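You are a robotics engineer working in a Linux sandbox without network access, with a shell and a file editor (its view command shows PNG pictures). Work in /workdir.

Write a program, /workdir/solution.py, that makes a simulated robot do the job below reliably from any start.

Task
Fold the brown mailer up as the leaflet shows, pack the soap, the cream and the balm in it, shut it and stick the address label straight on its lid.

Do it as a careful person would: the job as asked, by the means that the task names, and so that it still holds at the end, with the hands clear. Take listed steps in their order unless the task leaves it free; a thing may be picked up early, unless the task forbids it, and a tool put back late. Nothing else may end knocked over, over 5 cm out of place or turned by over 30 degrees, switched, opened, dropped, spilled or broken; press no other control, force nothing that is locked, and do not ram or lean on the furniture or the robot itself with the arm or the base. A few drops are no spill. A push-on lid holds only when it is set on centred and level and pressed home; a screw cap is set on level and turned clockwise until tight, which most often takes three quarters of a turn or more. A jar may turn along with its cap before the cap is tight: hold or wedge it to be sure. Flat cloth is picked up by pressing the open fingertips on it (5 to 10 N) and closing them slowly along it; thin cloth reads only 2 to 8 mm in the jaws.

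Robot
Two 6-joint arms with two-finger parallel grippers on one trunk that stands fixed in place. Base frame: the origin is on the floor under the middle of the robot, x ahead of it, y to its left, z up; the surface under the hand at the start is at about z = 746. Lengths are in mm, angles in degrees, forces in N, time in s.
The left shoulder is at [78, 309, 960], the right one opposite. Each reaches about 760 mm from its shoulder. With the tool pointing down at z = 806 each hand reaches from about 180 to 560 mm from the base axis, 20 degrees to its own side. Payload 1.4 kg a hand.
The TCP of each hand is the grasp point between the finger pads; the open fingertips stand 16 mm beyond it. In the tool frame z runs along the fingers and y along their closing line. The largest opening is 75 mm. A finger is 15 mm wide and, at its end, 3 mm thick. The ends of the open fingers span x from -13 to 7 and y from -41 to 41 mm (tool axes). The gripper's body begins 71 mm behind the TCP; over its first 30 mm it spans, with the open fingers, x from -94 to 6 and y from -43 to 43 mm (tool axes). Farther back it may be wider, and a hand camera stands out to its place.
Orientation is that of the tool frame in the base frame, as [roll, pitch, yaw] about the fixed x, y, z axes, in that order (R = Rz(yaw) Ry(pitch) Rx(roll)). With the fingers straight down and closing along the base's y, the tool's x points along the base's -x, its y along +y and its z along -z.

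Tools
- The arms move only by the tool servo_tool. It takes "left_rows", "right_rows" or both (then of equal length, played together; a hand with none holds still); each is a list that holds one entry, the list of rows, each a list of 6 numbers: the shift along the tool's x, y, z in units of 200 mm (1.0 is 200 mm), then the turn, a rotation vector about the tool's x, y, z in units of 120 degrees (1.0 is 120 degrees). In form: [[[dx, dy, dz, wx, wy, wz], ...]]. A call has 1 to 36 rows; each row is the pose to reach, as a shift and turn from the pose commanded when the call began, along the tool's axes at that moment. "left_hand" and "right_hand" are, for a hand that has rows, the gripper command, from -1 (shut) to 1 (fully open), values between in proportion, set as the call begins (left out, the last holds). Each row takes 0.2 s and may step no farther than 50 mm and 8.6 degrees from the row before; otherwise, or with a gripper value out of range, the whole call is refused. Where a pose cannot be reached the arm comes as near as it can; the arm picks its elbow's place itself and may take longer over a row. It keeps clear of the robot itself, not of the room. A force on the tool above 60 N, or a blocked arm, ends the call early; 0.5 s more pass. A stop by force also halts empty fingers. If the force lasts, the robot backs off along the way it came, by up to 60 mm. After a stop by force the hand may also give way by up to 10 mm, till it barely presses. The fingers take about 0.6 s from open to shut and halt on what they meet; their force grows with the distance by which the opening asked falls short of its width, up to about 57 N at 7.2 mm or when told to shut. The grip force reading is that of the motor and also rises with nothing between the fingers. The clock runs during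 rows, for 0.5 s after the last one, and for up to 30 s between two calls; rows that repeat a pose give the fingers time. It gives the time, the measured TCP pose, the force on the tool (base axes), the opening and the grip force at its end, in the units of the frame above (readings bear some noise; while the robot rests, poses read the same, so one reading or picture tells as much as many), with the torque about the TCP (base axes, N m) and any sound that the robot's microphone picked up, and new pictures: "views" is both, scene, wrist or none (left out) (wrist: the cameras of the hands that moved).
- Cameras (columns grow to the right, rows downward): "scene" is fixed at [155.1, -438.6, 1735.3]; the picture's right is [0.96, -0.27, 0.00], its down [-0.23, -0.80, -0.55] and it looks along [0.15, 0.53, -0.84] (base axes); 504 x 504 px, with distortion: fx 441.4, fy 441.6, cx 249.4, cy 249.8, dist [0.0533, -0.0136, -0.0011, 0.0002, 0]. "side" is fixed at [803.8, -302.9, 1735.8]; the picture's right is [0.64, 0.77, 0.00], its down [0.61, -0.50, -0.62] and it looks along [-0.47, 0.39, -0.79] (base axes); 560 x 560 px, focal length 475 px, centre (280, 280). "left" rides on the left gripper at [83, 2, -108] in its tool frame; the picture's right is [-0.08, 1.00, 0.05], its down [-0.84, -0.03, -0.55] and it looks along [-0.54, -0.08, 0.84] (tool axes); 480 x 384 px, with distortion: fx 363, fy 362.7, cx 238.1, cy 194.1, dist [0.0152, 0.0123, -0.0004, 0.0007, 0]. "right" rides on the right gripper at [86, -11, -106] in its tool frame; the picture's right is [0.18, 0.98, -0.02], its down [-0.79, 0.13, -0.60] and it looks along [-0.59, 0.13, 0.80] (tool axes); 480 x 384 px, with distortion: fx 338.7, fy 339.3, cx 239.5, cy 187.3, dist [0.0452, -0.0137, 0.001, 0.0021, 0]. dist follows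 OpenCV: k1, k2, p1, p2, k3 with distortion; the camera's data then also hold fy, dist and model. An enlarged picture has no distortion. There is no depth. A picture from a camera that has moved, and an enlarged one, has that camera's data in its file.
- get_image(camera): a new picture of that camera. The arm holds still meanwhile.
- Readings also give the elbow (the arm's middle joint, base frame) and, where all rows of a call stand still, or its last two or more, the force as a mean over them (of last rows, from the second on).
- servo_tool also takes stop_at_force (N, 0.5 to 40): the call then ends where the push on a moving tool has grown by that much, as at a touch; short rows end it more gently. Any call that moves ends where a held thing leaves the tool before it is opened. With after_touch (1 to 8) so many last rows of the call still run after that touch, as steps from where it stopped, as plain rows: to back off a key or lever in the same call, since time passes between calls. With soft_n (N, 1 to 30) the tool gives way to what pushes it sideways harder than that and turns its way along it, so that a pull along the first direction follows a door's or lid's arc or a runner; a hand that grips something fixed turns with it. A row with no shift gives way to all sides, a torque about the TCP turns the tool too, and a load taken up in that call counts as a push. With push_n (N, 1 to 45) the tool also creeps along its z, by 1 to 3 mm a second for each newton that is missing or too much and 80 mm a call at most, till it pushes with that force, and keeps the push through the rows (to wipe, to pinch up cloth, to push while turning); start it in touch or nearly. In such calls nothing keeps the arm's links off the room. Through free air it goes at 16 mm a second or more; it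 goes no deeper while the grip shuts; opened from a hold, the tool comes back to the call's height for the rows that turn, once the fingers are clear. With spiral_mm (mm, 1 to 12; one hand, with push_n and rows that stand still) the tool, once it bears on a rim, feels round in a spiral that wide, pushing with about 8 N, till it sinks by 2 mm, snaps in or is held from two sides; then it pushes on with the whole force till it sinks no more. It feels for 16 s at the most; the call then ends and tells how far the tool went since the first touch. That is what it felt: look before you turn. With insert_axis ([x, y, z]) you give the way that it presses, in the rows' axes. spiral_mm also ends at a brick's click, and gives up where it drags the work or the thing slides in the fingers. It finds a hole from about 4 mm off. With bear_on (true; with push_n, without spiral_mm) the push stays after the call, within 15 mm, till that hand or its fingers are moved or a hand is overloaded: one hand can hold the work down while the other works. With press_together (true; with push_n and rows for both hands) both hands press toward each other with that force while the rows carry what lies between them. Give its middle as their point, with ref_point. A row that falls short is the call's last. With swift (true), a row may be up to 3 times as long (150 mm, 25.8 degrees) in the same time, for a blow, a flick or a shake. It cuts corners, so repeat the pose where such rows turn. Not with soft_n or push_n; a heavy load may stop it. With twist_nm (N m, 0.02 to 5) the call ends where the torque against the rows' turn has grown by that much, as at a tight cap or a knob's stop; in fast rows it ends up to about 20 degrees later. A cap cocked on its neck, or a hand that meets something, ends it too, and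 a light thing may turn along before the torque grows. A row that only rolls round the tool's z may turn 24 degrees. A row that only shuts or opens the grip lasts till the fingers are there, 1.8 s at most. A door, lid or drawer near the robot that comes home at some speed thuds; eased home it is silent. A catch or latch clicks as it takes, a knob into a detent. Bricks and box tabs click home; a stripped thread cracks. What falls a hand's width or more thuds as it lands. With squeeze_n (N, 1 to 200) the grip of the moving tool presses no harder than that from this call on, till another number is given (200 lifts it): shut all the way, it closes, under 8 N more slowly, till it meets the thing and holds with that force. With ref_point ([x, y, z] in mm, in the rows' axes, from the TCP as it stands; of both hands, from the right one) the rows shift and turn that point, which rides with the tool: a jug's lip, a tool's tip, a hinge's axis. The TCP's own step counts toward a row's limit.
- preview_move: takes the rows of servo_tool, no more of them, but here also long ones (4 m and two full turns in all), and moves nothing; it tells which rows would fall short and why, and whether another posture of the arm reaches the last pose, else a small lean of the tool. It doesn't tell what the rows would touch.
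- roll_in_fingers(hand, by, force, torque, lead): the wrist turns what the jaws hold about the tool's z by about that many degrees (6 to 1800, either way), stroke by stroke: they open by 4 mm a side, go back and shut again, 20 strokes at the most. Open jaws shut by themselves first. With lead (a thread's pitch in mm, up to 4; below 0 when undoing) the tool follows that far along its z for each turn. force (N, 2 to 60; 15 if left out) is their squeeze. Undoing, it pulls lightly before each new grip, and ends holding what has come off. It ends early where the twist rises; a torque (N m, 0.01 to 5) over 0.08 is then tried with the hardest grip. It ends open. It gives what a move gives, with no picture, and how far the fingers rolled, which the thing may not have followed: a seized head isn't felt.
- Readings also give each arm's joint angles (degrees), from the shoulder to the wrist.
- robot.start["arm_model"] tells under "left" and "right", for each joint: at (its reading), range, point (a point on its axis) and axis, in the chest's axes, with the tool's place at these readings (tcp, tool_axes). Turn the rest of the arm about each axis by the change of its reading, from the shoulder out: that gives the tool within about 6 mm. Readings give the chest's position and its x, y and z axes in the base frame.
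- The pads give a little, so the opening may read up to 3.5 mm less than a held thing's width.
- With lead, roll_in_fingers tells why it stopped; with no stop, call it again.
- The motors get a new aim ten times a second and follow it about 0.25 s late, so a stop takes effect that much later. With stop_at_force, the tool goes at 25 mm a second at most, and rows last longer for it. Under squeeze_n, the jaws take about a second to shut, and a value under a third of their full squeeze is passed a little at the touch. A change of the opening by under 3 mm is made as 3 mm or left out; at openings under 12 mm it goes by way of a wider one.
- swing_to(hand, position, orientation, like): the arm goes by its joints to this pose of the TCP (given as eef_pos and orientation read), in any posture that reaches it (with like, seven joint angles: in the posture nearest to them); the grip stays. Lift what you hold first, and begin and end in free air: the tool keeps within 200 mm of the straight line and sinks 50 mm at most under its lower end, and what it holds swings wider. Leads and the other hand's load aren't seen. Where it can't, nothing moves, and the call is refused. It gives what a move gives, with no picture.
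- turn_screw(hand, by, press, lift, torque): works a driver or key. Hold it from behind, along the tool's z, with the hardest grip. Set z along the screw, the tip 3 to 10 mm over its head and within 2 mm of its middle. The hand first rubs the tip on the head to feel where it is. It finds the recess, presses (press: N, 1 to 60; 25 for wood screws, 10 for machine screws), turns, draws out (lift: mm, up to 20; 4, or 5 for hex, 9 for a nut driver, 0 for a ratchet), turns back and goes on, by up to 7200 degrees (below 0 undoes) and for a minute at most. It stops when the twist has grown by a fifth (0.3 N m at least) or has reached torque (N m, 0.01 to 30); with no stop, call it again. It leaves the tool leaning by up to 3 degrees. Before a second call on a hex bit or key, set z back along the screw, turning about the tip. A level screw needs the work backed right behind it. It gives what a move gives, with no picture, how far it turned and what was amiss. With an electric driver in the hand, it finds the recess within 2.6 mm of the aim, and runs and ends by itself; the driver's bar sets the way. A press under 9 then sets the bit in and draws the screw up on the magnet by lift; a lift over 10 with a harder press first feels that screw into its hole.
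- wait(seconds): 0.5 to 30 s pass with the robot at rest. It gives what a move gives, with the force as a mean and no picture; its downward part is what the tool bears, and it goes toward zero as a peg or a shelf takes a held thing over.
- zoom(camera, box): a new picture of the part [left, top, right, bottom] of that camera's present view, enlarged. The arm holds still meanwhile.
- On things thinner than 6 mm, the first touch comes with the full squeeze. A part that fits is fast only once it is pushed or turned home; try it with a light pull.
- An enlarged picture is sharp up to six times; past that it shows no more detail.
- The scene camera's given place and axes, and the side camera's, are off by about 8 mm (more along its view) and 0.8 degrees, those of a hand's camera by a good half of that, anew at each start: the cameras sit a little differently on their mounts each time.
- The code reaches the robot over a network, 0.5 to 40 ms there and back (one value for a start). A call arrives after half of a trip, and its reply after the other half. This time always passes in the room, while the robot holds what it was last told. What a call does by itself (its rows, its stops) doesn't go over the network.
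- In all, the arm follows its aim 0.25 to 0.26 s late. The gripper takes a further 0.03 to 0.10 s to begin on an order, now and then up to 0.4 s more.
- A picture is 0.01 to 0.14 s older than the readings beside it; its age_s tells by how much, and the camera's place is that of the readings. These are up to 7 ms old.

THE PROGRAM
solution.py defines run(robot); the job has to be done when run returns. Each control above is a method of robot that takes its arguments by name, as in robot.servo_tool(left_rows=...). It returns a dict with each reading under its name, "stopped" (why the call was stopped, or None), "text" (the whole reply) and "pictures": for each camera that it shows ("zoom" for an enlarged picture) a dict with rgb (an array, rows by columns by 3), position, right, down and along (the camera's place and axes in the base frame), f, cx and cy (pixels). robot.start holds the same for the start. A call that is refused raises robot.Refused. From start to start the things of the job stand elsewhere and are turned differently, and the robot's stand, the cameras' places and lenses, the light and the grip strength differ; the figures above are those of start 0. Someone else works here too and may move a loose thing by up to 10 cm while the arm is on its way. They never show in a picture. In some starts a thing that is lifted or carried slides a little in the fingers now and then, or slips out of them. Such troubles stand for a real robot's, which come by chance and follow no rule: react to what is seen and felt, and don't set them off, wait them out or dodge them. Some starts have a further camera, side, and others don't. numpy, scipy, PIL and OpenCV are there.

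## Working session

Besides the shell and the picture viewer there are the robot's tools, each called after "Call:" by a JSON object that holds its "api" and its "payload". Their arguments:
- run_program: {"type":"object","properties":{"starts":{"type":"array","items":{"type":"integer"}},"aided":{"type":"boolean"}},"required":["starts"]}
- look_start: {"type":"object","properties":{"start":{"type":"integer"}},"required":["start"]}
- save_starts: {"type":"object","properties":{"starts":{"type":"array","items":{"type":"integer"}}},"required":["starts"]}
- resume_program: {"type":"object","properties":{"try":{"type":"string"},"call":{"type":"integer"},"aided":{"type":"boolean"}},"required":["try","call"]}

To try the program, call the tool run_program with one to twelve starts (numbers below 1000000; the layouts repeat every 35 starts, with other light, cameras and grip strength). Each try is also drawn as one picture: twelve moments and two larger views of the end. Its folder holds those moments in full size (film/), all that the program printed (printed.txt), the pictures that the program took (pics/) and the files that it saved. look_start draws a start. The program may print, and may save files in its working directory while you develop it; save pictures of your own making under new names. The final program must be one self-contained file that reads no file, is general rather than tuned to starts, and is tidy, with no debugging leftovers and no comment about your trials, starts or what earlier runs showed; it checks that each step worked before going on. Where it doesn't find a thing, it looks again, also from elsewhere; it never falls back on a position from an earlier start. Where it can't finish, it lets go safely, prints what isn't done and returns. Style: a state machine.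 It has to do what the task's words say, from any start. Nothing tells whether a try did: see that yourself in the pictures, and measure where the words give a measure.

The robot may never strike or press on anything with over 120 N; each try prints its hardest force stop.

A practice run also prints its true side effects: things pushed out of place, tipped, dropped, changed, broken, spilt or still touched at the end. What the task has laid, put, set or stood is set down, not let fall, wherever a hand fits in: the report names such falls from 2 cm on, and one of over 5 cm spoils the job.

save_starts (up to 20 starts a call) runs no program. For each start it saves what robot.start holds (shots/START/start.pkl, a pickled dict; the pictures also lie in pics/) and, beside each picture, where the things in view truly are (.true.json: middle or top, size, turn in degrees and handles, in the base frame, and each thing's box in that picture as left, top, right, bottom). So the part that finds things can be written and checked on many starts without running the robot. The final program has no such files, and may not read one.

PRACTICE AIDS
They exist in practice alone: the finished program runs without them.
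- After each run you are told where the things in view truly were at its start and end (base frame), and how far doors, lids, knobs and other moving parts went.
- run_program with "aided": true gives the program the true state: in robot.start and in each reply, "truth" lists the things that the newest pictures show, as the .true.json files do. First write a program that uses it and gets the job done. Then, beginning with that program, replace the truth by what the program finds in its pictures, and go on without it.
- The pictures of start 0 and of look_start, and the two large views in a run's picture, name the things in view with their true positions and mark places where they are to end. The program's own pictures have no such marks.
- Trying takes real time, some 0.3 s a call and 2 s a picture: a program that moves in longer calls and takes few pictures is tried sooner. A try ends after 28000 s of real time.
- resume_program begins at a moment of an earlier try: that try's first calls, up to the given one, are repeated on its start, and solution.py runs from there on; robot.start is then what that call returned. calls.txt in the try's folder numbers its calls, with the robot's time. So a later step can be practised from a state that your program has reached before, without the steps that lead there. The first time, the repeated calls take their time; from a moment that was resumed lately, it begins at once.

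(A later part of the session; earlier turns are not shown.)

```bash
cd /workdir && export OMP_NUM_THREADS=1 && grep -l "meet the other arm" runs/*/notes.txt; cat > /tmp/t182.py <<'E'
import sys; sys.path.insert(0,'/workdir/tools')
from data import *
def parts(job,e):
    S={}
    for h,a in job.arms.items():
        a.errors=a.errors*0; 
        pose=a.foot(a.errors)@e['aim'][h]; c,r,_=body_spheres(a,pose,e['q'][h][2]); S[h]=(c,r,apply(inv(pose),c))
    (c,r,l),(d,s,m)=S['left'],S['right']
    D=np.linalg.norm(c[:,None]-d,axis=-1)-r[:,None]-s; i,j=np.unravel_index(D.argmin(),D.shape)
    return D.min(),l[i],r[i],m[j],s[j]
for r,n in (('080_start178',227),('080_start182',425),('080_start180',376)):
    L=load(r); job=job_of(r,-1)
    for e,b in zip(L[1:],L):
        if e['n']==n:
            print(e['reply']['clock']-b['reply']['clock'],e['reply']['text'].split('chest axes')[1][70:500])
            if r[-1]=='0': e['aim']['right']=job.arms['right'].chain.links(e['q']['right'][0])[0]
            print(parts(job,b),parts(job,e))
for r in ['080_start%d'%k for k in (176,179,180,181,182,183)]:
    L=load(r); job=job_of(r,-1)
    o=sorted([(parts(job,e),e['n']) for e in L if e['tool']=='servo_tool'],key=lambda o:o[0][0])[:4]
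    for x in o: print(r[-3:],x[1],'%.0f'%x[0][0],*x[0][1:])
E
python3 /tmp/t182.py | cut -c1-330
```

```text
runs/080_start180/notes.txt
runs/080_start182/notes.txt
1.8000000000000114 
(np.float64(85.01328308144352), array([ -44. ,   -0. , -166.3]), np.float64(40.0), array([  84.,   -0., -120.]), np.float64(21.0)) (np.float64(85.01328058470955), array([ -44. ,   -0. , -166.3]), np.float64(40.0), array([  84.,   -0., -120.]), np.float64(21.0))
0.7000000000000455 
(np.float64(4.989162111947447), array([ -95.6,  -34.3, -166.3]), np.float64(48.0), array([-54.7,  32.6, -42. ]), np.float64(9.869512195121953)) (np.float64(-16.157112883267956), array([ -95.6,  -34.3, -166.3]), np.float64(48.0), array([-79.9,  34.9, -53. ]), np.float64(12.15))
1.8999999999999773 
(np.float64(54.6713889832624), array([ 4.7, -1.8,  5.5]), np.float64(2.2749999999999995), array([-104.5,  -13.7, -166.3]), np.float64(48.0)) (np.float64(-3.5686602507543697), array([  1.5,  -5. , -21. ]), np.float64(5.515853658536586), array([-101.5,   23.2, -166.3]), np.float64(48.0))
176 352 -3 [ 5.4 -1.1 14.5] 1.5678571428571426 [-100.    26.6 -166.3] 48.0
176 234 11 [ -91.3  -40.1 -166.3] 48.0 [  84.    0. -120.] 21.0
176 233 11 [ -91.3  -40.1 -166.3] 48.0 [  84.    0. -120.] 21.0
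176 235 18 [ -91.3  -40.1 -166.3] 48.0 [  84.   -0. -120.] 21.0
179 358 -5 [ 5.  -1.5  8.5] 2.0392857142857137 [ -98.1   30.2 -166.3] 48.0
179 389 24 [ -89.   -42.6 -166.3] 48.0 [ -98.2   30.1 -166.3] 48.0
179 388 24 [ -89.   -42.6 -166.3] 48.0 [ -98.2   30.1 -166.3] 48.0
179 385 25 [ -88.9  -42.7 -166.3] 48.0 [ -98.1   30.2 -166.3] 48.0
180 380 -7 [  1.5 -18.  -21. ] 5.515853658536586 [-101.5   23.2 -166.3] 48.0
180 376 -5 [ 4.5 -2.   2. ] 2.55 [ -97.3   31.5 -166.3] 48.0
180 238 16 [ -96.6  -32.8 -166.3] 48.0 [-79.9 -26.8 -53. ] 12.15
180 538 17 [ 202.8  264.7 -208.4] 38.0 [-104.8  -12.4 -166.3] 48.0
181 477 13 [  84.   -0. -120.] 21.0 [ -5.1 -21.8 -53. ] 12.15
181 476 24 [  84.   -0. -120.] 21.0 [ -4. -28. -74.] 14.0
181 478 29 [ 145.4  274.1 -216.7] 38.0 [-102.7  -19.8 -166.3] 48.0
181 337 32 [ 5.4 -1.1 14.5] 1.5678571428571426 [ -98.8   29.1 -166.3] 48.0
182 425 -16 [ -95.6  -34.3 -166.3] 48.0 [-79.9  34.9 -53. ] 12.15
182 429 -10 [ -95.5  -34.5 -166.3] 48.0 [-79.9  34.9 -53. ] 12.15
182 424 5 [ -95.6  -34.3 -166.3] 48.0 [-54.7  32.6 -42. ] 9.869512195121953
182 344 6 [ 5.2  1.3 11.5] 1.8035714285714282 [ -98.9   28.8 -166.3] 48.0
183 361 13 [ 5.4 -1.1 14.5] 1.5678571428571426 [ -98.4   29.9 -166.4] 48.0
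183 438 23 [ -98.7  -29.1 -166.3] 48.0 [-79.9  35.  -53. ] 12.15
183 507 27 [ -4. -28. -74.] 14.0 [ 5.4 11.2 14.5] 1.5678571428571426
183 242 32 [ -92.8  -38.2 -166.3] 48.0 [  84.    0. -120.] 21.0
```

```bash
cd /workdir && export OMP_NUM_THREADS=1
tools/nn 080_start176 'CHECKPOINT lid' 22 170; echo; tools/nn 080_start183 'CHECKPOINT lid' 26 170
```

```text
424 == lid lid=1
426 guide [-0.1 -0.1 0.4] r at [30. -2.1 200.5] err [-0.5 -2.1 -1.4] F [3.2 1.4 2.4] w 47.5 lid=7 tuck flap=56
427 guide [0. 0.8 -0.7] r at [29.6 -1. 193.1] err [3.2 -1. -0.7] F [2. 0.6 1.7] w 47.5 lid=9 tuck flap=59
428 guide [-0.5 0.5 -1.1] r at [30.9 2.6 186.9] err [5.8 2.6 1.1] F [-1.8 -2.7 2.4] w 47.3 tuck flap=67
430 left the wall l at [-24.8 152. 99.] err [3.8 -1.2 6.5] F [0.3 -1.7 0.] w 23.7 box[392, 28, 761] yaw0 lid=12 tuck flap=52
433 swing 88 7 [0. 0. 0.] -1.2 r at [28.3 0.4 175.4] err [5.3 0.4 1.3] F [2.7 0.3 4.9] w 47.5 box[388, 27, 761] yaw0 lid=22
434 swing 97 10 [-0.2 0.6 -1.2] -1.6 r at [16. 0.3 163.7] err [-2.1 0.3 -0.4] F [3.3 1.4 6.2] w 47.5 box[387, 27, 761] yaw0 lid=32 tuck flap=44
435 swing 100 16 [0.3 1.2 -2.3] -2.9 r at [2.6 -1.4 147.6] err [-8.7 -1.4 -7.7] F [-0.3 0. 4.4] w 47.5 box[389, 27, 761] yaw0 lid=44
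436 swing 100 24 [1.2 1.6 -2.7] -3.6 r at [-5.9 -1.6 137.5] err [-5.9 -1.6 -9.6] F [1.4 3.3 3.7] w 47.6 box[391, 27, 761] yaw0 lid=53
437 swing 101 32 [1.7 1.6 -2.7] -4.3 r at [-14.3 -0.7 128.2] err [-3.8 -0.7 -9.5] F [0. 0.8 2.8] w 47.6 lid=61
438 swing 105 40 [2.1 1.4 -2.6] -4.2 r at [-22.9 -1.2 115.7] err [-4.1 -1.2 -9.5] F [-2.5 0.5 0.9] w 47.6 box[391, 26, 761] yaw1 lid=70
439 swing 110 47 [1.7 0.2 -1.] -1.8 r at [-28. -3.6 105.2] err [-3.1 -3.6 -7.6] F [0.1 2. 2.2] w 47.6 box[394, 25, 761] yaw1 lid=78
440 swing 113 53 [1.7 -0.3 -0.1] -1.4 r at [-30.9 -3.9 91.7] err [-5.5 -3.9 -11.1] F [-4.1 -0.8 2.1] w 47.6 box[394, 24, 761] yaw2 lid=86
441 swing 113 58 [2.1 -0.2 0.6] 0.8 r at [-32.7 -1.8 92.1] err [-2.5 -1.8 -3.4] F [-3.9 -1.2 3.8] w 47.6 box[396, 26, 761] yaw1 tuck flap=41
442 swing 113 63 [3.5 0.9 -0.5] -5.5 r at [-7.8 -4.6 97.6] err [16.2 -4.6 9.5] F [-1.3 1.2 4.6] w 47.5 box[390, 25, 761] yaw1 lid=84
443 swing 100 67 [-3.5 -3.5 3.5] 0.0 r at [-30.2 -3.5 93.3] err [9.5 -3.5 9.1] F [1.6 0.6 1.5] w 47.2 box[376, 23, 761] yaw1 lid=86
444 swing 100 71 [2.3 3. -3.5] -5.8 r at [-24.7 5.2 90.7] err [6.8 5.2 9.2] F [-0.6 -0.8 4.] w 47.0 box[375, 30, 761] yaw1
445 swing 100 76 [-1.9 -0.6 -0.] -0.1 r at [-44.4 6. 87.3] err [2. 6. 8.7] F [1.5 0.1 4.5] w 47.0 box[358, 33, 761] yaw1
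446 swing 100 83 [-2.3 -1.6 -0.4] -0.2 r at [-41.7 5. 82.4] err [1.5 5. 8.4] F [-2.2 -3.2 8.7] w 47.0 box[357, 33, 761] yaw1 tuck flap=39
447 pressed r at [-37.3 8.4 79.6] err [6.8 8.4 13.8] F [-1. -2.6 9.1] w 47.3 box[359, 37, 761] yaw1 tuck flap=36
447 lid=87 tuck flap=36
448 pressed r at [-37.5 7.4 78.5] err [6.5 7.4 16.1] F [-0.3 -5.5 18.5] w 47.2 tuck flap=32

433 == lid box[389, 26, 744] yaw-1 lid=1
435 guide [-0.1 0.2 -0.] r at [30.6 -1. 197.9] err [1.2 -1. -2.5] F [1.4 1.4 1.6] w 46.7 lid=8 tuck flap=54
436 guide [-0.2 0.5 -0.4] r at [27.8 -1.2 191.1] err [2.3 -1.2 -1.2] F [2.6 0.9 2.6] w 46.7 tuck flap=64
437 guide [-0.2 0.8 -0.8] r at [25.7 -1.1 182.8] err [1.4 -1.1 -1.4] F [-0.1 1. 4.4] w 46.7 tuck flap=74
439 left the wall l at [-20.6 153.4 97.2] err [4. -3.2 4.8] F [-0.3 -1.3 -1.7] w 23.8 box[389, 27, 744] yaw0 tuck flap=70
442 swing 88 7 [0. 0. 0.] -0.6 r at [17.7 -1.5 169.] err [-4.2 -1.5 -3.8] F [1.7 2.2 4.5] w 46.7 lid=12 tuck flap=87
443 swing 97 10 [0.2 -0.2 0.7] -0.4 r at [15.2 -1.5 162.] err [-2. -1.5 -0.8] F [1.3 -0.6 4.2] w 46.7 lid=13 tuck flap=95
444 swing 100 16 [0.4 -0.2 0.8] -1.4 r at [12.8 -1.5 155.7] err [2.2 -1.5 1.7] F [2. 0.4 4.] w 46.7 lid=16 tuck flap=100
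445 swing 100 24 [0.5 0.4 -0.4] -1.5 r at [-0.1 -1.8 144.3] err [0.8 -1.8 -1.5] F [2.6 1. 4.9] w 47.1 lid=23 tuck flap=103
446 swing 101 32 [0.4 0.4 -0.4] -2.1 r at [-7.2 -1.7 135.9] err [3.5 -1.7 -0.4] F [1.8 1.4 3.9] w 46.9 lid=29 tuck flap=106
447 swing 105 40 [0.4 1. -1.2] -2.1 r at [-16. -1.6 123.] err [2.5 -1.6 -0.8] F [0.4 1.4 2.4] w 47.1 lid=39 tuck flap=108
448 swing 110 47 [0. 1.1 -1.1] -2.2 r at [-21.2 -1.8 110.2] err [0.9 -1.8 -1.4] F [1. 1.4 3.5] w 47.1 lid=47 tuck flap=111
449 swing 113 53 [-0.3 1.2 -0.9] -2.2 r at [-24.5 -1.7 99.3] err [0.1 -1.7 -2.2] F [-1. -0.2 4.6] w 47.1 lid=54
450 swing 113 58 [0.2 1.7 -1.] -2.3 r at [-27.7 -0.7 90.9] err [-0.4 -0.7 -3.4] F [-2. -4. 2.9] w 47.1 lid=59 tuck flap=113
451 swing 113 63 [-1.2 0.5 0.9] -1.5 r at [-28.7 -1.1 85.9] err [1.6 -1.1 -1.] F [-0.5 -0.1 2.3] w 46.9 box[390, 27, 744] yaw-1 lid=63
452 swing 100 67 [-1.6 0.4 1.6] -0.8 r at [-31.8 0.1 85.1] err [2.4 0.1 2.] F [0.5 -0.3 4.7] w 47.1 
453 swing 100 71 [-1.6 0.6 1.2] -0.9 r at [-36.4 0.9 81.1] err [0.4 0.9 0.9] F [-1.3 -1. -1.2] w 46.9 lid=69 tuck flap=104
454 swing 100 76 [-2.1 0. 1.5] -0.8 r at [-40. 2.3 80.4] err [0.4 2.3 3.1] F [-1.8 -3. 1.7] w 46.9 lid=71
455 swing 100 83 [-2.1 0. 0.8] -0.8 r at [-44.2 1.9 71.7] err [-1.1 1.9 -0.9] F [-0.4 -1.7 2.] w 46.9 box[389, 27, 744] yaw-1 lid=82 tuck flap=97
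456 pressed r at [-45.2 -1.8 61.2] err [-1.2 -1.8 -3.2] F [-2.8 -1.7 6.3] w 46.7 lid=92 tuck flap=88
456 lid=92 tuck flap=88
457 pressed r at [-45.5 -2.3 59.1] err [-1.6 -2.3 -1.8] F [-1.9 -1.1 14.9] w 46.7 
457 lid=92 tuck flap=88
461 off r at [-44.2 0.2 130.9] err [-0.3 0.2 0.] F [0.2 0.1 -1.2] w 46.7 
461 lid=92 tuck flap=88
466 look [1. -0.6 -0.1] 80%/3 lid 90(53) tuck 85(15) 1s
```

```bash
cd /workdir && for r in 179 180 181 182; do echo "-- $r"; tools/nn 080_start$r 'CHECKPOINT lid' 13 150; done
```

```text
-- 179
430 == lid lid=1
432 guide [0. -0.4 0.6] r at [25.3 0.6 199.7] err [-2. 0.6 -1.] F [0.9 1.1 1.7] w 46.7 lid=7 tuck flap=55
433 guide [0.1 -0.2 0.2] r at [23.6 0.2 195.] err [0. 0.2 2.5] F [3.4 1.2 3.2] w 46.7 tuck flap=61
434 guide [0.2 -0.5 0.4] r at [21. -0.8 185.4] err [-1.5 -0.8 0.9] F [0.8 0.5 3.9] w 46.7 tuck flap=73
436 left the wall l at [-28. 146.6 94.7] err [1.5 -1.8 2.2] F [1. -1.6 -0.2] w 23.8 box[389, 46, 757] yaw4 tuck flap=66
439 swing 88 7 [0. 0. 0.] 0.2 r at [18.1 0.8 176.1] err [-2.6 0.8 2.5] F [3.9 4.3 5.3] w 46.7 box[389, 44, 757] yaw4 lid=10 tuck flap=81
440 swing 97 10 [0.3 -0.1 -0.2] -0.3 r at [15.3 1. 162.6] err [-2.2 1. -1.] F [1. 0.8 3.9] w 46.7 lid=12 tuck flap=96
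441 swing 100 16 [0.6 -0.1 -0.5] -0.2 r at [10.8 1.1 153.5] err [1.7 1.1 -1.4] F [4.6 3.5 4.5] w 46.7 lid=16 tuck flap=104
442 swing 100 24 [0.1 -1.1 0.2] -0.3 r at [3. 0.1 147.8] err [4.3 0.1 1.2] F [2.2 2.8 4.4] w 46.7 lid=22
443 swing 101 32 [-0.4 -1.3 0.3] -0.3 r at [-9.8 -1. 136.5] err [1.9 -1. -0.6] F [2.2 1.6 4.3] w 46.7 Rlid wing=86 box[389, 43, 757] yaw4 lid=32
444 swing 105 40 [-0.7 -1.7 0.7] -0.0 r at [-19.8 -3.2 123.5] err [-0.4 -3.2 -1.1] F [1.9 3. 3.1] w 46.7 Llid wing=88 box[389, 42, 757] yaw5 lid=42
445 swing 110 47 [-1.1 -2. 1.5] 0.7 r at [-26.1 -3.7 112.3] err [-2.6 -3.7 0.] F [0. 0.5 2.5] w 47.0 Rlid wing=88 box[390, 42, 757] yaw5 lid=49
446 swing 113 53 [-0.2 -0.9 0.5] 3.7 r at [-29.9 -2.8 101.4] err [-1.7 -2.8 -0.7] F [0.8 1.8 2.] w 47.0 box[394, 42, 757] yaw4 lid=56
-- 180
479 == lid box[381, 27, 748] yaw-2 lid=1
481 guide [-0.3 -0.1 0.4] r at [33.5 -0.7 197.2] err [1.9 -0.7 -2.] F [3.8 1.6 1.8] w 46.7 lid=9 tuck flap=54
482 guide [-0.4 -0.1 0.3] r at [29.2 -0.4 191.9] err [1.5 -0.4 0.8] F [1.2 1.3 2.6] w 47.0 tuck flap=61
483 guide [-0.2 0.3 -0.3] r at [26.1 -0.5 185.8] err [-0.4 -0.5 2.6] F [4.6 2.9 3.6] w 47.0 tuck flap=70
485 left the wall l at [-23.5 155.6 93.9] err [3.5 -2.8 1.9] F [1.4 -2. -0.3] w 23.7 box[374, 40, 748] yaw-1 tuck flap=58
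488 swing 88 7.340676102054175 [0. 0. 0.] -0.4 r at [21.8 3.5 177.8] err [-3.9 3.5 5.1] F [0.3 1.8 6.] w 47.0 back=91 tuck flap=80
489 swing 97 10 [0.5 -0.3 -0.7] -2.0 r at [19.2 3.8 166.1] err [-4.1 3.8 3.] F [4.6 2.7 4.9] w 47.0 lid=12 tuck flap=96
490 swing 100 16 [1.2 -0.3 -2.1] -4.7 r at [14.5 -0. 151.7] err [-1.8 -0. -2.9] F [3.3 2.7 4.7] w 47.0 tuck flap=112
491 swing 100 24 [1.5 0.3 -3.4] -6.6 r at [13. -1.5 140.7] err [8.2 -1.5 -5.8] F [2.9 2.5 2.7] w 47.0 lid=14 tuck flap=122
492 swing 101 32 [0.2 -0.2 -2.3] -4.0 r at [-1.8 -1.2 132.8] err [8.5 -1.2 -4.7] F [2.5 1.4 4.7] w 47.4 lid=23
493 swing 105 40 [-2.3 -2.5 1.6] -0.6 r at [-14. -3.2 126.] err [4.8 -3.2 0.9] F [2.7 2.9 1.5] w 47.4 box[373, 38, 748] yaw-1 lid=30
494 swing 110 47 [-3.5 -3.5 3.5] 0.0 r at [-18.3 -4.7 117.9] err [1.7 -4.7 5.] F [-2.3 -1.8 3.1] w 47.0 lid=37
495 swing 113 53 [-2.7 -1.9 1.8] 0.0 r at [-20.1 -3.2 105.6] err [2. -3.2 2.7] F [-1. -0.3 4.2] w 47.0 lid=43 tuck flap=128
-- 181
420 == lid lid=1
422 guide [-0.3 -0.3 0.8] r at [30.3 -2. 196.4] err [1. -2. -2.8] F [5.2 2.6 3.] w 47.0 lid=8 tuck flap=52
423 guide [-0.4 0.4 -0.1] r at [28.3 -1.9 192.6] err [2.9 -1.9 1.5] F [2.4 1.1 2.2] w 47.0 box[388, 27, 745] yaw2 tuck flap=58
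424 guide [-0.6 0.4 0.1] r at [25.4 -1.8 184.1] err [0.9 -1.8 1.1] F [-4.5 -3.6 0.] w 47.0 tuck flap=70
426 left the wall l at [-24.5 143.4 97.3] err [3.2 -3.2 5.3] F [4.4 -1.4 -1.] w 23.5 box[388, 28, 745] yaw2 tuck flap=68
429 swing 88 7.6008000274730225 [0. 0. 0.] -1.2 r at [21.5 -1.8 172.7] err [-3.1 -1.8 0.2] F [0.8 0.4 3.9] w 47.2 back=91 lid=10 tuck flap=82
430 swing 97 10 [0.4 0.7 -0.8] -1.3 r at [17. -1.2 161.7] err [-3.4 -1.2 -1.5] F [0.3 -0.4 4.3] w 47.2 lid=13 tuck flap=94
431 swing 100 16 [1. 1.4 -1.8] -2.0 r at [14.6 0.6 150.7] err [1.5 0.6 -3.9] F [3.6 2. 3.3] w 47.2 tuck flap=107
432 swing 100 24 [0.5 0.7 -0.8] -2.0 r at [8. 0.5 145.7] err [6.4 0.5 -0.7] F [4.9 2.2 3.6] w 47.2 lid=18
433 swing 101 32 [-0.3 0.1 -0.2] -2.1 r at [-2.4 0. 138.2] err [6.4 0. 0.9] F [2. 1.6 2.4] w 47.2 box[387, 28, 745] yaw2 lid=26
434 swing 105 40 [-0.6 0.5 -1.1] -2.0 r at [-12.6 -0.1 127.4] err [4.1 -0.1 2.4] F [0.4 0.9 3.5] w 47.5 lid=34
435 swing 110 47 [-1.2 0. -0.7] -0.5 r at [-20.2 0.2 115.1] err [1.9 0.2 2.5] F [1.1 1.6 4.1] w 47.5 box[388, 28, 745] yaw2 lid=43 tuck flap=109
436 swing 113 53 [-1.2 -0.1 -0.8] -0.1 r at [-24.2 0.5 102.] err [-0.5 0.5 -0.5] F [-1.2 -0.3 3.5] w 47.5 box[389, 29, 745] yaw1 lid=51
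-- 182
420 == lid lid=1
422 guide [0.7 0.8 -1.3] r at [25.5 -1.2 194.6] err [-2.3 -1.2 -3.4] F [5.7 4.5 3.5] w 46.5 lid=8 tuck flap=56
423 guide [1.4 1.3 -2.] r at [21.6 -1.2 184.] err [-2.4 -1.2 -5.9] F [2.8 2.8 4.6] w 46.5 tuck flap=69
424 guide [2.2 2.2 -2.5] r at [20. -1.3 176.6] err [-2.9 -1.3 -5.2] F [2.7 0.1 6.2] w 46.5 tuck flap=78
425 !! {'left hand out of reach, approached as far as the arm can': 'row 1 (row 1: the arm would meet the other arm; short by 11.0 mm and 2.0 degrees)
426 FAILURE a move of the left hand ended early ['state_lid', 'shut_lid', 'grip', 'play']
434 == lid box[307, -144, 744] yaw-8 lid=1 tuck flap=45
438 lost 0.12
442 sought [322.8 -103.7] -5.82
446 lost 0.47
450 sought [316.7 -145.1] -7.82
454 look [-79.2 -165.7 -7.8] 82%/3 tuck 46(43) 21s
454 q[56 36 97 33 103 49] margin 55 plate -5 table 59 mate 221 tuck -17 boxes [-10, 386, 351, 252, 231, 329]
```

```bash
cd /workdir
cat src/b_fit.py; grep -n '"tuck"\|wing"' src/b_card.py | cut -c1-260
```

```text
from b_card import *  # DEV


# ---------------------------------------------------------------- measuring the folded mailer

NAMES = list(PANELS)
CHANCE = 0.4


def mark_out():
    """Points along the cut edges and on both sides of each crease: place, outward normal, panel and crease."""
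    rows = []
    for i, (name, p) in enumerate(PANELS.items()):
        rows += [(*place, *normal, i, -1) for place, normal in zip(p.places, p.normals)]
        away = np.cross(EZ, p.axis)
        ends = (p.outline @ p.axis[:2])[np.abs((p.outline - p.point[:2]) @ away[:2]) < 0.5]
        for s in np.arange(ends.min() + 3, ends.max() - 2, 6.0) if i else ():
            place = p.point + s * p.axis
            rows += [(*place, *-away, i, i), (*place, *away, NAMES.index(p.parent or "bottom"), i)]
    rows = np.array(rows)
    return np.dstack([np.c_[rows[:, :3], np.ones(len(rows))], np.c_[rows[:, 3:6], np.zeros(len(rows))]]), *rows[:, 6:].T.astype(int)


def panel_map():
    """The number of the panel at each square millimetre round the flat blank."""
    numbers = np.full((601, 601), -1, np.int32)
    for i, p in enumerate(PANELS.values()):
        cv2.fillPoly(numbers, [np.round((p.outline + 300) * 8).astype(np.int32)], i, shift=3)
    return numbers


MARKS, MARK_PANEL, MARK_CREASE = mark_out()
PANEL_MAP = panel_map()


def panel_poses(folds):
    return np.array(list(folded(dict(zip(NAMES, folds))).values()))


def mark_heights(poses):
    return (poses[..., MARK_PANEL, 2, :] * MARKS[..., 0]).sum(-1)


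def unhidden(poses, points, owners, eye):
    """Which points (shape, point, 3) no other panel hides, for each set of panel poses."""
    seen = np.ones(points.shape[:2], bool)
    for i, t in enumerate(np.swapaxes(poses, 0, 1)):
        a, b = ((p - t[:, None, :3, 3]) @ t[:, :3, :3] - MID * EZ for p in (points, eye))
        shape, point = np.nonzero((a[..., 2] * b[..., 2] < 0) & (np.abs(a[..., 2]) > 0.8) & (owners != i) & seen)
        a, b = a[shape, point], b[shape, 0]
        x, y = np.clip(a[:, :2] + (b - a)[:, :2] * a[:, 2:] / (a - b)[:, 2:] + 300.5, 0, 600).astype(int).T
        seen[shape, point] = PANEL_MAP[y, x] != i
    return seen


class Sighting:
    """A picture of the mailer, with its edges sorted by direction."""

    def __init__(self, view, doubt):
        self.view, self.doubt = view, doubt
        x, y = np.meshgrid(np.arange(-5, 6), np.arange(-5, 6))
        slopes, combs = [], []
        for c, s in (polar(1, 15 * k) for k in range(12)):
            a, b = c * x + s * y, c * y - s * x
            kernel = a * np.exp(-a * a / 2 - b * b / 12)
            slopes.append([cv2.filter2D(view.layers[..., k], -1, kernel / kernel[a > 0].sum()) for k in (0, 1)])
            combs.append(((np.abs(a) < 2.3) & (np.abs(b) < 0.55)).astype(np.uint8))
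        light, red = np.swapaxes(slopes, 0, 1)

        def crests(stack, low, high):
            least = np.maximum(0.8 * stack.max(0), low)
            for slope, comb in zip(stack, combs * 2):
                crest = np.minimum((slope - low) / (high - low), 1) * (slope >= np.maximum(cv2.dilate(slope, comb), least))
                crest = 1.15 * cv2.GaussianBlur(cv2.dilate(crest, np.ones((3, 3))), (0, 0), 1.0)
                yield CHANCE / 2 + view.free * (crest - CHANCE / 2)

        self.steps = np.array(list(crests(np.hypot(light, 1.3 * red), 0.025, 0.08)))
        self.rises = np.maximum(list(crests(np.concatenate([light, -light]), 0.04, 0.15)), np.tile(0.75 * self.steps, (2, 1, 1)))

    def pixels(self, px):
        x, y = (np.clip(px[..., k] + 0.5, 0, self.view.free.shape[1 - k] - 1).astype(int) for k in (0, 1))
        return y, x

    def trace(self, place, shapes, poses):
        """How each mark would show for each set of folds.

        Gives its point, its pixel, the direction across it, half the width of the dark strip
        that a cut edge shows (else 0) and a weight, which is 0 where it is hidden.
        """
        view, eye = self.view, inv(place) @ self.view.pose
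        points, normals = np.moveaxis(poses[:, MARK_PANEL, :3] @ MARKS, -1, 0)
        faces, sight = poses[..., :3, 2][:, MARK_PANEL], eye[:3, 3] - points
        side, cut = np.sign((faces * sight).sum(-1)), MARK_CREASE < 0
        bend = (shapes + shapes[:, :1] * (np.arange(len(NAMES)) == 1))[:, MARK_CREASE] * ~cut
        px = view.project(points, eye)
        along = view.project(points + np.cross(faces, normals), eye) - px
        across = unit(along[..., ::-1] * vec(1, -1) + 1e-9)
        half = np.abs(((view.project(points + MID * faces, eye) - px) * across).sum(-1))
        half = np.maximum(half, 1.2) * (cut & ((normals * sight).sum(-1) > 0) & (half > 0.3))
        inset = np.tan(np.radians(np.clip(side * bend, 0, 110) / 2))
        points = points + MID * ((side * (half == 0))[..., None] * faces - inset[..., None] * normals)
        px = view.project(points, eye)
        weight = np.linalg.norm(along, axis=-1) * np.linalg.norm(sight, axis=-1) / view.f[0]
        weight = np.minimum(weight, 1) * np.where(cut, 1 + (half > 0), np.clip((np.abs(bend) - 15) / 30, 0, 1))
        weight *= (sample(view.free, px) > 0.99) & unhidden(poses, points, MARK_PANEL, eye[:3, 3])
        return points, px, across, half, weight

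    def evidence(self, px, across, half):
        """How clearly (0 to 1) the picture shows such edges."""
        k = np.round(np.arctan2(across[..., 1], across[..., 0]) * 12 / np.pi).astype(int)
        step = half[..., None] * across
        a, b = self.rises[(k % 24, *self.pixels(px + step))], self.rises[((k + 12) % 24, *self.pixels(px - step))]
        return np.where(half > 0, 0.4 * np.minimum(a, b) + 0.6 * np.maximum(a, b), self.steps[(k % 12, *self.pixels(px))])

    def rate_places(self, place, folds, moves):
        """Agreement with the picture for each move (x, y, turn) of the whole mailer."""
        traced = self.trace(place, folds[None], panel_poses(folds)[None])
        points, _, across, half, weight = (part[traced[-1] > 0][::2] for part in traced)
        eye = inv(place) @ self.view.pose
        scores = np.zeros(len(moves))
        for turn in np.unique(moves[:, 2]):
            here = moves[:, 2] == turn
            px = self.view.project(points @ rot(EZ, turn).T + (moves[here] * (1, 1, 0))[:, None], eye)
            scores[here] = 2 * (self.evidence(px, across @ rot(EZ, turn)[:2, :2], half) - CHANCE) @ weight
        return scores

    def rate_shapes(self, place, shapes, poses):
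        """Each panel's agreement with the picture for each set of folds. An edge in the picture counts only once."""
        points, px, across, half, weight = self.trace(place, shapes, poses)
        gain = self.evidence(px, across, half) - CHANCE
        moving = np.ptp(points, axis=0).max(-1) > 4
        ways = np.round(np.arctan2(across[..., 1], across[..., 0]) * 12 / np.pi).astype(int) % 12
        still = ~moving & (weight > 0).all(0)
        taken = np.zeros(self.steps.shape, np.uint8)
        ends = px[0, :, None] + 3 * across[0, :, None, ::-1] * np.array([(1, -1), (-1, 1)])
        for k, layer in enumerate(taken):
            cv2.polylines(layer, list(np.round(ends[still & ((ways[0] - k + 1) % 12 < 3)]).astype(np.int32)), False, 1, 3)
        gain[moving & (gain > 0) & (taken[(ways, *self.pixels(px))] > 0)] *= 0.2
        return (gain * weight) @ np.eye(len(NAMES))[MARK_PANEL]


class Estimate:
    """The mailer's place and folds as several pictures show them. doubts: how far off (degrees) each fold may be."""

    def __init__(self, place, angles, doubts, sightings):
        self.base, self.sightings = place, sightings
        self.expected, self.doubts = (np.array([d[n] for n in NAMES], float) for d in (angles, doubts))
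        self.x = np.r_[np.zeros(3), self.expected, np.zeros(6 * len(sightings))]
        self.margins, self.sound = dict.fromkeys(NAMES, np.inf), False

    def split(self, x):
        """The folds, and the mailer's place as each camera has it."""
        place = self.base @ placed(*x[:3])
        return x[3:3 + len(NAMES)], [nudge(place, d) for d in x[3 + len(NAMES):].reshape(-1, 6)]

    @property
    def place(self):
        return self.base @ placed(*self.x[:3])

    @property
    def angles(self):
        """The folds, with no panel below the table and a flat blank quite flat."""
        folds = self.split(self.x)[0].copy()
        if np.abs(mark_heights(panel_poses(folds)) - MID).max() < 5:
            folds[:] = 0
        for i in np.repeat(np.arange(len(NAMES)), 6):
            folds[i] += mark_heights(panel_poses(folds))[MARK_PANEL == i].min() < MID - 0.6
        return dict(zip(NAMES, map(float, folds)))

    def seek_place(self, reach, step, turn, turn_step):
        shifts, turns = np.arange(-reach, reach + 0.1, step), np.arange(-turn, turn + 0.1, turn_step)
        moves = np.stack(np.meshgrid(shifts, shifts, turns), -1)
        scores = [s.rate_places(self.place, self.split(self.x)[0], moves.reshape(-1, 3)).reshape(moves.shape[:3])
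                  for s in self.sightings]
        total = sum(s + ndimage.maximum_filter(s, 3) for s in scores) / 2 - 30 * ((moves / (reach, reach, turn)) ** 2).sum(-1)
        self.base = self.place @ placed(*moves.reshape(-1, 3)[total.argmax()])
        self.x[:3] = 0
        return self

    def seek_fold(self, i):
        folds, places = self.split(self.x)
        tries = self.expected[i] + np.arange(-160, 161, 2.0)
        tries = tries[(np.abs(tries - self.expected[i]) <= 3 * self.doubts[i]) & (tries > -60) & (tries < (125 if i else 45))]
        shapes = np.tile(folds, (len(tries), 1))
        shapes[:, i] = tries
        poses = np.array([panel_poses(s) for s in shapes])
        lowest = mark_heights(poses)[:, MARK_PANEL == i].min(1)
        tries, shapes, poses = (part[lowest >= min(-5, lowest.max())] for part in (tries, shapes, poses))
        score = sum(s.rate_shapes(p, shapes, poses) for s, p in zip(self.sightings, places))
        score = score[:, i] + np.maximum(np.delete(score, i, 1), -3).sum(1)
        score -= 3 * np.log1p(((tries - self.expected[i]) / min(self.doubts[i], 10)) ** 2)
        best = self.x[3 + i] = tries[score.argmax()]
        self.margins[NAMES[i]] = score.max() - score[np.abs(tries - best) > 9].max(initial=score.min())
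        self.curves = {**getattr(self, "curves", {}), NAMES[i]: (tries, score)}  # TRACE

    def polish(self, spreads):
        offsets = np.arange(-8, 8.1, 0.5)

        def measure(x, spread):
            folds, places = self.split(x)
            poses = panel_poses(folds)
            matches, weights = [], []
            for sighting, place in zip(self.sightings, places):
                traced = sighting.trace(place, folds[None], poses[None])
                points, px, across, half, weight = (part[traced[-1] > 0] for part in traced)
                owners = MARK_PANEL[traced[-1][0] > 0]
                shown = sighting.evidence(px[:, None] + offsets[:, None] * across[:, None], across[:, None], half[:, None])
                offset, height = peaks(offsets, ndimage.gaussian_filter1d(shown, 1.5, axis=1), spread)
                local = ((points - poses[owners, :3, 3])[:, None] @ poses[owners, :3, :3])[:, 0]
                matches.append((sighting.view, owners, local, across, px + offset[:, None] * across))
                weights.append(0.3 * weight * height ** 2 * (np.abs(offset) < 2 * spread))

            def residual(y):
                folds, places = self.split(y)
                t = panel_poses(folds)
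                return np.concatenate([
                    ((view.project((t[owners, :3, :3] @ local[..., None])[..., 0] + t[owners, :3, 3], inv(place) @ view.pose)
                      - found) * across).sum(1) for (view, owners, local, across, found), place in zip(matches, places)])

            return residual, np.concatenate(weights)

        sigma = np.r_[30, 30, 10, self.doubts + 0.01, np.ravel([s.doubt * vec(1, 1, 1, 0.4, 0.4, 0.3) for s in self.sightings])]
        mean = np.r_[self.x[:3], self.expected, np.zeros(6 * len(self.sightings))]
        self.x = refine(self.x, sigma, measure, spreads, mean)[0]

    def agreement(self):
        """Per picture and panel, the weight of the edges that show where they should, and that of all that should."""
        folds, places = self.split(self.x)
        sums = []
        for sighting, place in zip(self.sightings, places):
            _, px, across, half, weight = sighting.trace(place, folds[None], panel_poses(folds)[None])
            sums.append([np.bincount(MARK_PANEL, w[0]) for w in (weight * sighting.evidence(px, across, half), weight)])
        return np.swapaxes(sums, 0, 1)

    def share(self):
        shown, due = self.agreement()
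        return shown.sum() / (due.sum() + 30)

    def merit(self):
        shown, due = self.agreement()
        return (shown - CHANCE * due).sum()

    def vague(self):
        """The folds that were sought far and wide, and that the pictures do not settle."""
        return (np.array(list(self.margins.values())) < 10) & (self.doubts > 10)

    def fit(self):
        """Fit the place, then each fold. Where a panel does not show as it should, its folds are sought afresh."""
        self.seek_place(16, 2, 6, 1)
        self.polish((3, 2))
        unsure = self.doubts > 2
        for attempt in range(3 * (self.share() > 0.33)):
            for i in np.flatnonzero(unsure):
                self.seek_fold(i)
            self.polish((3, 2, 1.5))
            shown, due = self.agreement().sum(1)
            amiss = shown < 0.55 * due - 2
            for i in range(len(NAMES) - 1, 1, -1):
                amiss[NAMES.index(PANELS[NAMES[i]].parent)] |= amiss[i]
            amiss &= self.doubts > 2
            self.doubts[amiss], self.sound = 40, not amiss.any()
            unsure = amiss | self.vague()
            if self.sound and (attempt or not unsure.any()):
                break
        return self
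67:        "tuck": Panel("lid", (TUCK_AT, 0), -EY, both(
85:            ("wing", "lid", WING_AT, [(121.4, WING_AT, 1), (123.9, 98, 1), (130.6, 110, 1), (141.2, 122.2, 1),
```

```bash
cd /workdir && cp -r src src_080 && cat > /tmp/e1.py <<'E'
import sys; sys.path.insert(0,'/workdir/tools')
from ed import sub, between
# cartons: follow up a glimpse
between('g_sight','    def find_cartons(','    def lies_inside(','''    def spot_cartons(self, view):
        """Note the cartons that show whole in this view, and give their names."""
        tint, board, found = self.arms["left"].tint, self.obstacles.get("board"), set()
        for name in set(CARTONS) - set(self.packed):
            carton = fit_carton(view, tint, name)
            if carton and board and box_distance(carton.place[:3, 3] * (1, 1, 0), *board) > 10:
                carton = fit_carton(view, tint, name, 0)
            if carton:
                self.goods[name] = self.obstacles[name] = carton
                found.add(name)
                check(self, name, carton)  # TRACE
        return found

    def find_cartons(self, names, spots):
        """Look at the spots in turn, and straight at any carton of which only a part shows."""
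        missing = set(names)
        for view in self.views("left", spots):
            missing -= self.spot_cartons(view)
            for name in CARTONS:
                for hull in patches(coloured(view, self.arms["left"].tint, name), 9)[:name in missing]:
                    glimpse = Block(frame(p=view.on_plane(hull, view.pose, CARTON_HEIGHT).mean(0)), vec(70, 70, 0))
                    for closer in self.views("left", self.around(glimpse, 340)[:1]):
                        missing -= self.spot_cartons(closer)
            if not missing:
                return
        raise Failure(f"the {' and the '.join(sorted(missing))} cannot be found")

''')
sub('g_sight','''    def look(self, hand, *panels):''','''    def glance(self, hand, changes):
        """Measure these folds while the hands stay where they are."""
        angles = self.shape(changes)
        doubts = {n: 15 if n in changes else float(n != "bottom") for n in PANELS}
        sightings = [self.sighting(self.rig.picture(hand), [other(hand)], 2.0)]
        begin_look(self); DEV["first"] -= 1  # TRACE
        seen = Estimate(self.place, angles, doubts, sightings + self.overviews(apply(self.place, 1.15 * cut_edges(angles)[0]))).fit()
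        end_look(self, hand, tuple(changes), seen); note("glance", seen.vague().any(), tr("lid", "tuck flap"))  # TRACE
        return seen if seen.share() > 0.55 and not seen.vague().any() else None

    def look(self, hand, *panels):''')
# play: go on after a row that falls short
between('c_rig','        first = 0\n        for _ in range(count // 36 + 6):','    def settle(','''        first, shortfalls = 0, 0
        for _ in range(count // 36 + 6):
            part = slice(first, min(first + 36, count))
            args = {h + "_rows": [self.arms[h].rows(p[part], pushes[h][part])] for h, p in paths.items()}
            for h, width in (grips or {}).items():
                args[h + "_hand"] = float(np.clip(width / 37.5 - 1, -1, 1))
            reply = self.call("servo_tool", **args, **options)
            stopped = reply["stopped"] or ""
            short = "".join(str(text) for key, text in reply.items() if "out of reach" in key)
            for h in paths if stopped else ():
                self.arms[h].restart()
            for h in (h for h in HANDS if stopped and h not in paths):
                # A stop commands both hands to where they are, so the idle one has to take up its push again.
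                goal, push = self.arms[h].goal, self.arms[h].push
                self.arms[h].restart()
                if push.any():
                    self.call("servo_tool", **{h + "_rows": [self.arms[h].rows([goal] * 3, [push] * 3)]})
            # Card that springs away from the fingers counts as lost; whoever carries checks the grip.
            blocked = stopped and "left the tool" not in stopped
            for h in paths if blocked or short else ():
                self.settle(h, reply)
            shortfalls += bool(short)
            if blocked or shortfalls > 1:
                break
            if stopped or short:
                row = re.search(r"row (\\d+)", stopped or short)
                first = min(first + int(row[1]), part.stop) - 1 if row else part.stop - 1
                continue
            for h in paths:
                if abs(self.arms[h].way[0]) == 1:
                    self.arms[h].slack = self.arms[h].way[0]
            first = part.stop
            if first == count:
                return
        raise Failure(f"a move of the {' and '.join(paths)} hand ended early")

''')
# room: fingertips on their own
sub('e_survey','''        if self.place is not None:
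            free.append(card_distance(centres, self.place, self.angles))
''','''        if self.place is not None:
            card = card_distance(centres, self.place, self.angles)
            free += [card, card + 100 * (radii > 4)]
''')
sub('e_survey','''the room (mm) to the table, each thing on it, the other arm and the joints' ends."""''','''the room (mm) to the table, each thing on it, the other arm and the joints' ends.

        The fingertips' room to the mailer is also given by itself, as they may stand astride a wall.
        """''')
sub('e_survey','''    def find_blank(self):''','''    def make_way(self, hand):
        """The other hand draws back, unless it holds the mailer."""
        mate = other(hand)
        if mate not in self.holds and steps_between(self.arms[mate].goal, self.rest_pose(mate), 20, 10) > 1:
            self.park(mate)

    def find_blank(self):''')
sub('i_sides','''        self.release(hand)
        s, opening = SIGN[hand], 44''','''        self.release(hand)
        self.make_way(hand)
        s, opening = SIGN[hand], 44''')
sub('i_sides','''            return
        s = SIGN[hand]
        crease = self.rim("bottom", (-12''','''            return
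        self.make_way(hand)
        s = SIGN[hand]
        crease = self.rim("bottom", (-12''')
sub('i_sides','''        """Slide the held box to another place."""
''','''        """Slide the held box to another place."""
        self.make_way(hand)
''')
# label
sub('m_label','for k in ((10, -11), (-45, 90))))','for k in ((26, -9), (-45, 90))))')
sub('m_label','''for k in ((10, -11), (-8, -11), (-9, 3)))
        self.go(hand, before, opening, under, 40)
        self.rig.grip(hand, 0, 4)
        st(self, "label pinched", hand); self.rig.picture("right")  # TRACE
''','''for k in ((26, -9), (10, -11), (-8, -11), (-9, 3)))
        self.go(hand, before, opening, under, 40)
        self.rig.grip(hand, 0, 4)
        st(self, "label pinched", hand)  # TRACE
        if not self.has_label():
            self.rig.line(hand, under[::-1] + [before], 40, opening)
            raise Failure("the label is not in the fingers")
        del self.obstacles["label"]
''')
sub('m_label','''        self.rig.line(hand, peeled, 40)
        self.rig.picture("right")  # TRACE
''','''        self.rig.line(hand, peeled, 40)
''')
sub('m_label','''    def take_label(self''','''    def has_label(self):
        """Whether the right hand's shut fingers are kept apart by a sheet of paper."""
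        return 0.05 < self.arms["right"].opening < 2

    def take_label(self''')
sub('n_job','''        del self.obstacles["label"]
''','')
E
python3 /tmp/e1.py; cat tools/ed.py; cat src/j_pack.py | sed -n '/Burden/,$p' | head -90; sed -n '/^class View/,/^def /p' src/b_card.py
```

```text
def sub(f,a,b,n=1):
    f=f if '/' in f else '/workdir/src/'+f+'.py'
    s=open(f).read(); assert a in s,(f,a); open(f,'w').write(s.replace(a,b) if n==0 else s.replace(a,b,n))
def between(f,a,b,new):
    f=f if '/' in f else '/workdir/src/'+f+'.py'
    s=open(f).read(); i=s.index(a); j=s.index(b,i) if b else len(s); open(f,'w').write(s[:i]+new+s[j:])
Burden = namedtuple("Burden", "way_back grip")


class Packer(SideFolder):

    def pick(self, name):
        """Take a carton across its width, slowly and lightly."""
        hand, arm, carton = "left", self.arms["left"], self.goods[name]
        width = 2 * carton.half[1]
        opening = min(width + 18, 75)

        def at(flip, lean, roll):
            axes = rot(EX, roll) @ rot(EY, lean) @ leaning(0, 0, 0)
            return carton.place @ placed(0, 0, flip) @ tip_pose((0, 0, GRIP_HEIGHT - carton.half[2]), axes)

        options = [(abs(b - 20) / 60 + abs(r) / 15, (f, b, r))
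                   for f in (0, 180) for b in range(5, 51, 5) for r in range(-24, 25, 6)]
        del self.obstacles[name]
        try:
            flip, lean, roll = self.choose(hand, options, [(at, self.angles, opening)])
        finally:
            self.obstacles[name] = carton
        pose = at(flip, lean, roll)
        above = self.within_reach(hand, shifted(backed(pose, 25), 15 * EZ))
        self.go(hand, above, opening, [pose], 40)
        self.rig.grip(hand, 0, 9, squeeze_n=SQUEEZE[name])
        st(self, "gripped " + name, hand); note(lab(name))  # TRACE
        if abs(arm.opening - width) > 2 + width / 2:
            self.rig.line(hand, [pose, pose, above], 60, opening)
            raise Failure(f"the {name} is not in the fingers")
        del self.obstacles[name]
        reach = carton.half[0] - carton.half[1]
        arm.load = [(*p, np.hypot(*carton.half[1:]) + 3)
                    for p in apply(inv(pose) @ carton.place, np.linspace(-reach * EX, reach * EX, 4))]
        self.burdens[hand] = Burden([above, pose], lean)
        self.rig.line(hand, [above], 60)
        self.check_carton(name)

    def check_carton(self, name):
        if self.arms["left"].opening < 10:
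            self.unload("left", 0)
            raise Failure(f"the {name} has slipped out of the fingers")

    def unload(self, hand, opening):
        del self.burdens[hand]
        self.arms[hand].load = []
        self.rig.grip(hand, opening, 3, squeeze_n=200)

    def put_back(self, hand):
        above, pose = self.burdens[hand].way_back
        self.go(hand, above, None, [pose], 40)
        self.unload(hand, self.arms[hand].opening + 14)
        self.rig.line(hand, [above], 60)

    def stow(self, name):
        """Set the carton down in the box. The soap lies on the other two."""
        hand, arm = "left", self.arms["left"]
        floor = THICK + (name == "soap") * CARTON_HEIGHT
        u, roll = BERTHS[name]
        axes = rot(EX, roll) @ rot(EY, self.burdens[hand].grip) @ leaning(0, 0, 0)
        pose = self.place @ placed(u, 0, 90) @ tip_pose((0, 0, floor + GRIP_HEIGHT), axes)
        above = shifted(pose, (HEIGHT + 30 - floor) * (EZ + math.tan(math.radians(roll)) * self.place[:3, 0]))
        self.go(hand, above, None, [above] * 6)
        st(self, "above", hand); note(lab(name))  # TRACE
        self.check_carton(name)
        self.shove(hand, [shifted(pose, 10 * EZ), pose, pose, pose], [-k * EZ for k in (0, 0, 1.5, 1.5)], 50)
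        st(self, "down", hand); note(lab(name))  # TRACE
        if arm.pose[2, 3] > pose[2, 3] + 16:
            self.rig.line(hand, [above], 80)
            raise Failure(f"the {name} does not go down into the box")
        self.unload(hand, arm.opening + 7)
        self.rig.line(hand, [above], 80)
        st(self, "out", hand); note(lab(name))  # TRACE
class View:
    """A picture with its camera."""

    def __init__(self, picture):
        self.rgb = np.asarray(picture["rgb"], np.uint8)
        axes = np.c_[picture["right"], picture["down"], picture["along"]]
        self.pose = frame(Rotation.from_matrix(axes).as_matrix(), picture["position"])
        self.f = vec(picture["f"], picture.get("fy", picture["f"]))
        self.centre = vec(picture["cx"], picture["cy"]) - 0.5
        self.dist = np.array(picture.get("dist", np.zeros(5)), float)
        log = np.log(self.rgb.astype(np.float32) + 6)
        self.layers = np.dstack([np.log(self.rgb.astype(np.float32) @ np.float32([0.3, 0.59, 0.11]) + 6),
                                 log[..., 0] - log[..., 1], log[..., 1] - log[..., 2]])
        self.free = np.ones(self.rgb.shape[:2], np.float32)

    def distort(self, xy):
        k1, k2, p1, p2, k3 = self.dist
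        x, y = xy[..., 0], xy[..., 1]
        r2 = np.minimum(x * x + y * y, 1.5)
        s = 1 + r2 * (k1 + r2 * (k2 + r2 * k3))
        return np.stack([x * s + 2 * p1 * x * y + p2 * (r2 + 2 * x * x),
                         y * s + p1 * (r2 + 2 * y * y) + 2 * p2 * x * y], -1)

    def project(self, pts, pose):
        c = apply(inv(pose), pts)
        xy = np.clip(c[..., :2] / np.maximum(c[..., 2:], 1e-3), -4, 4)
        return self.distort(xy) * self.f + self.centre

    def rays(self, px, pose):
        seen = (np.asarray(px, float) - self.centre) / self.f
        xy = seen.copy()
        for _ in range(5):
            xy += seen - self.distort(xy)
        return np.concatenate([xy, np.ones_like(xy[..., :1])], -1) @ pose[:3, :3].T

    def on_plane(self, px, pose, z):
        d = self.rays(px, pose)
        return pose[:3, 3] + d * (z - pose[2, 3]) / d[..., 2:]


def sample(image, px):
```

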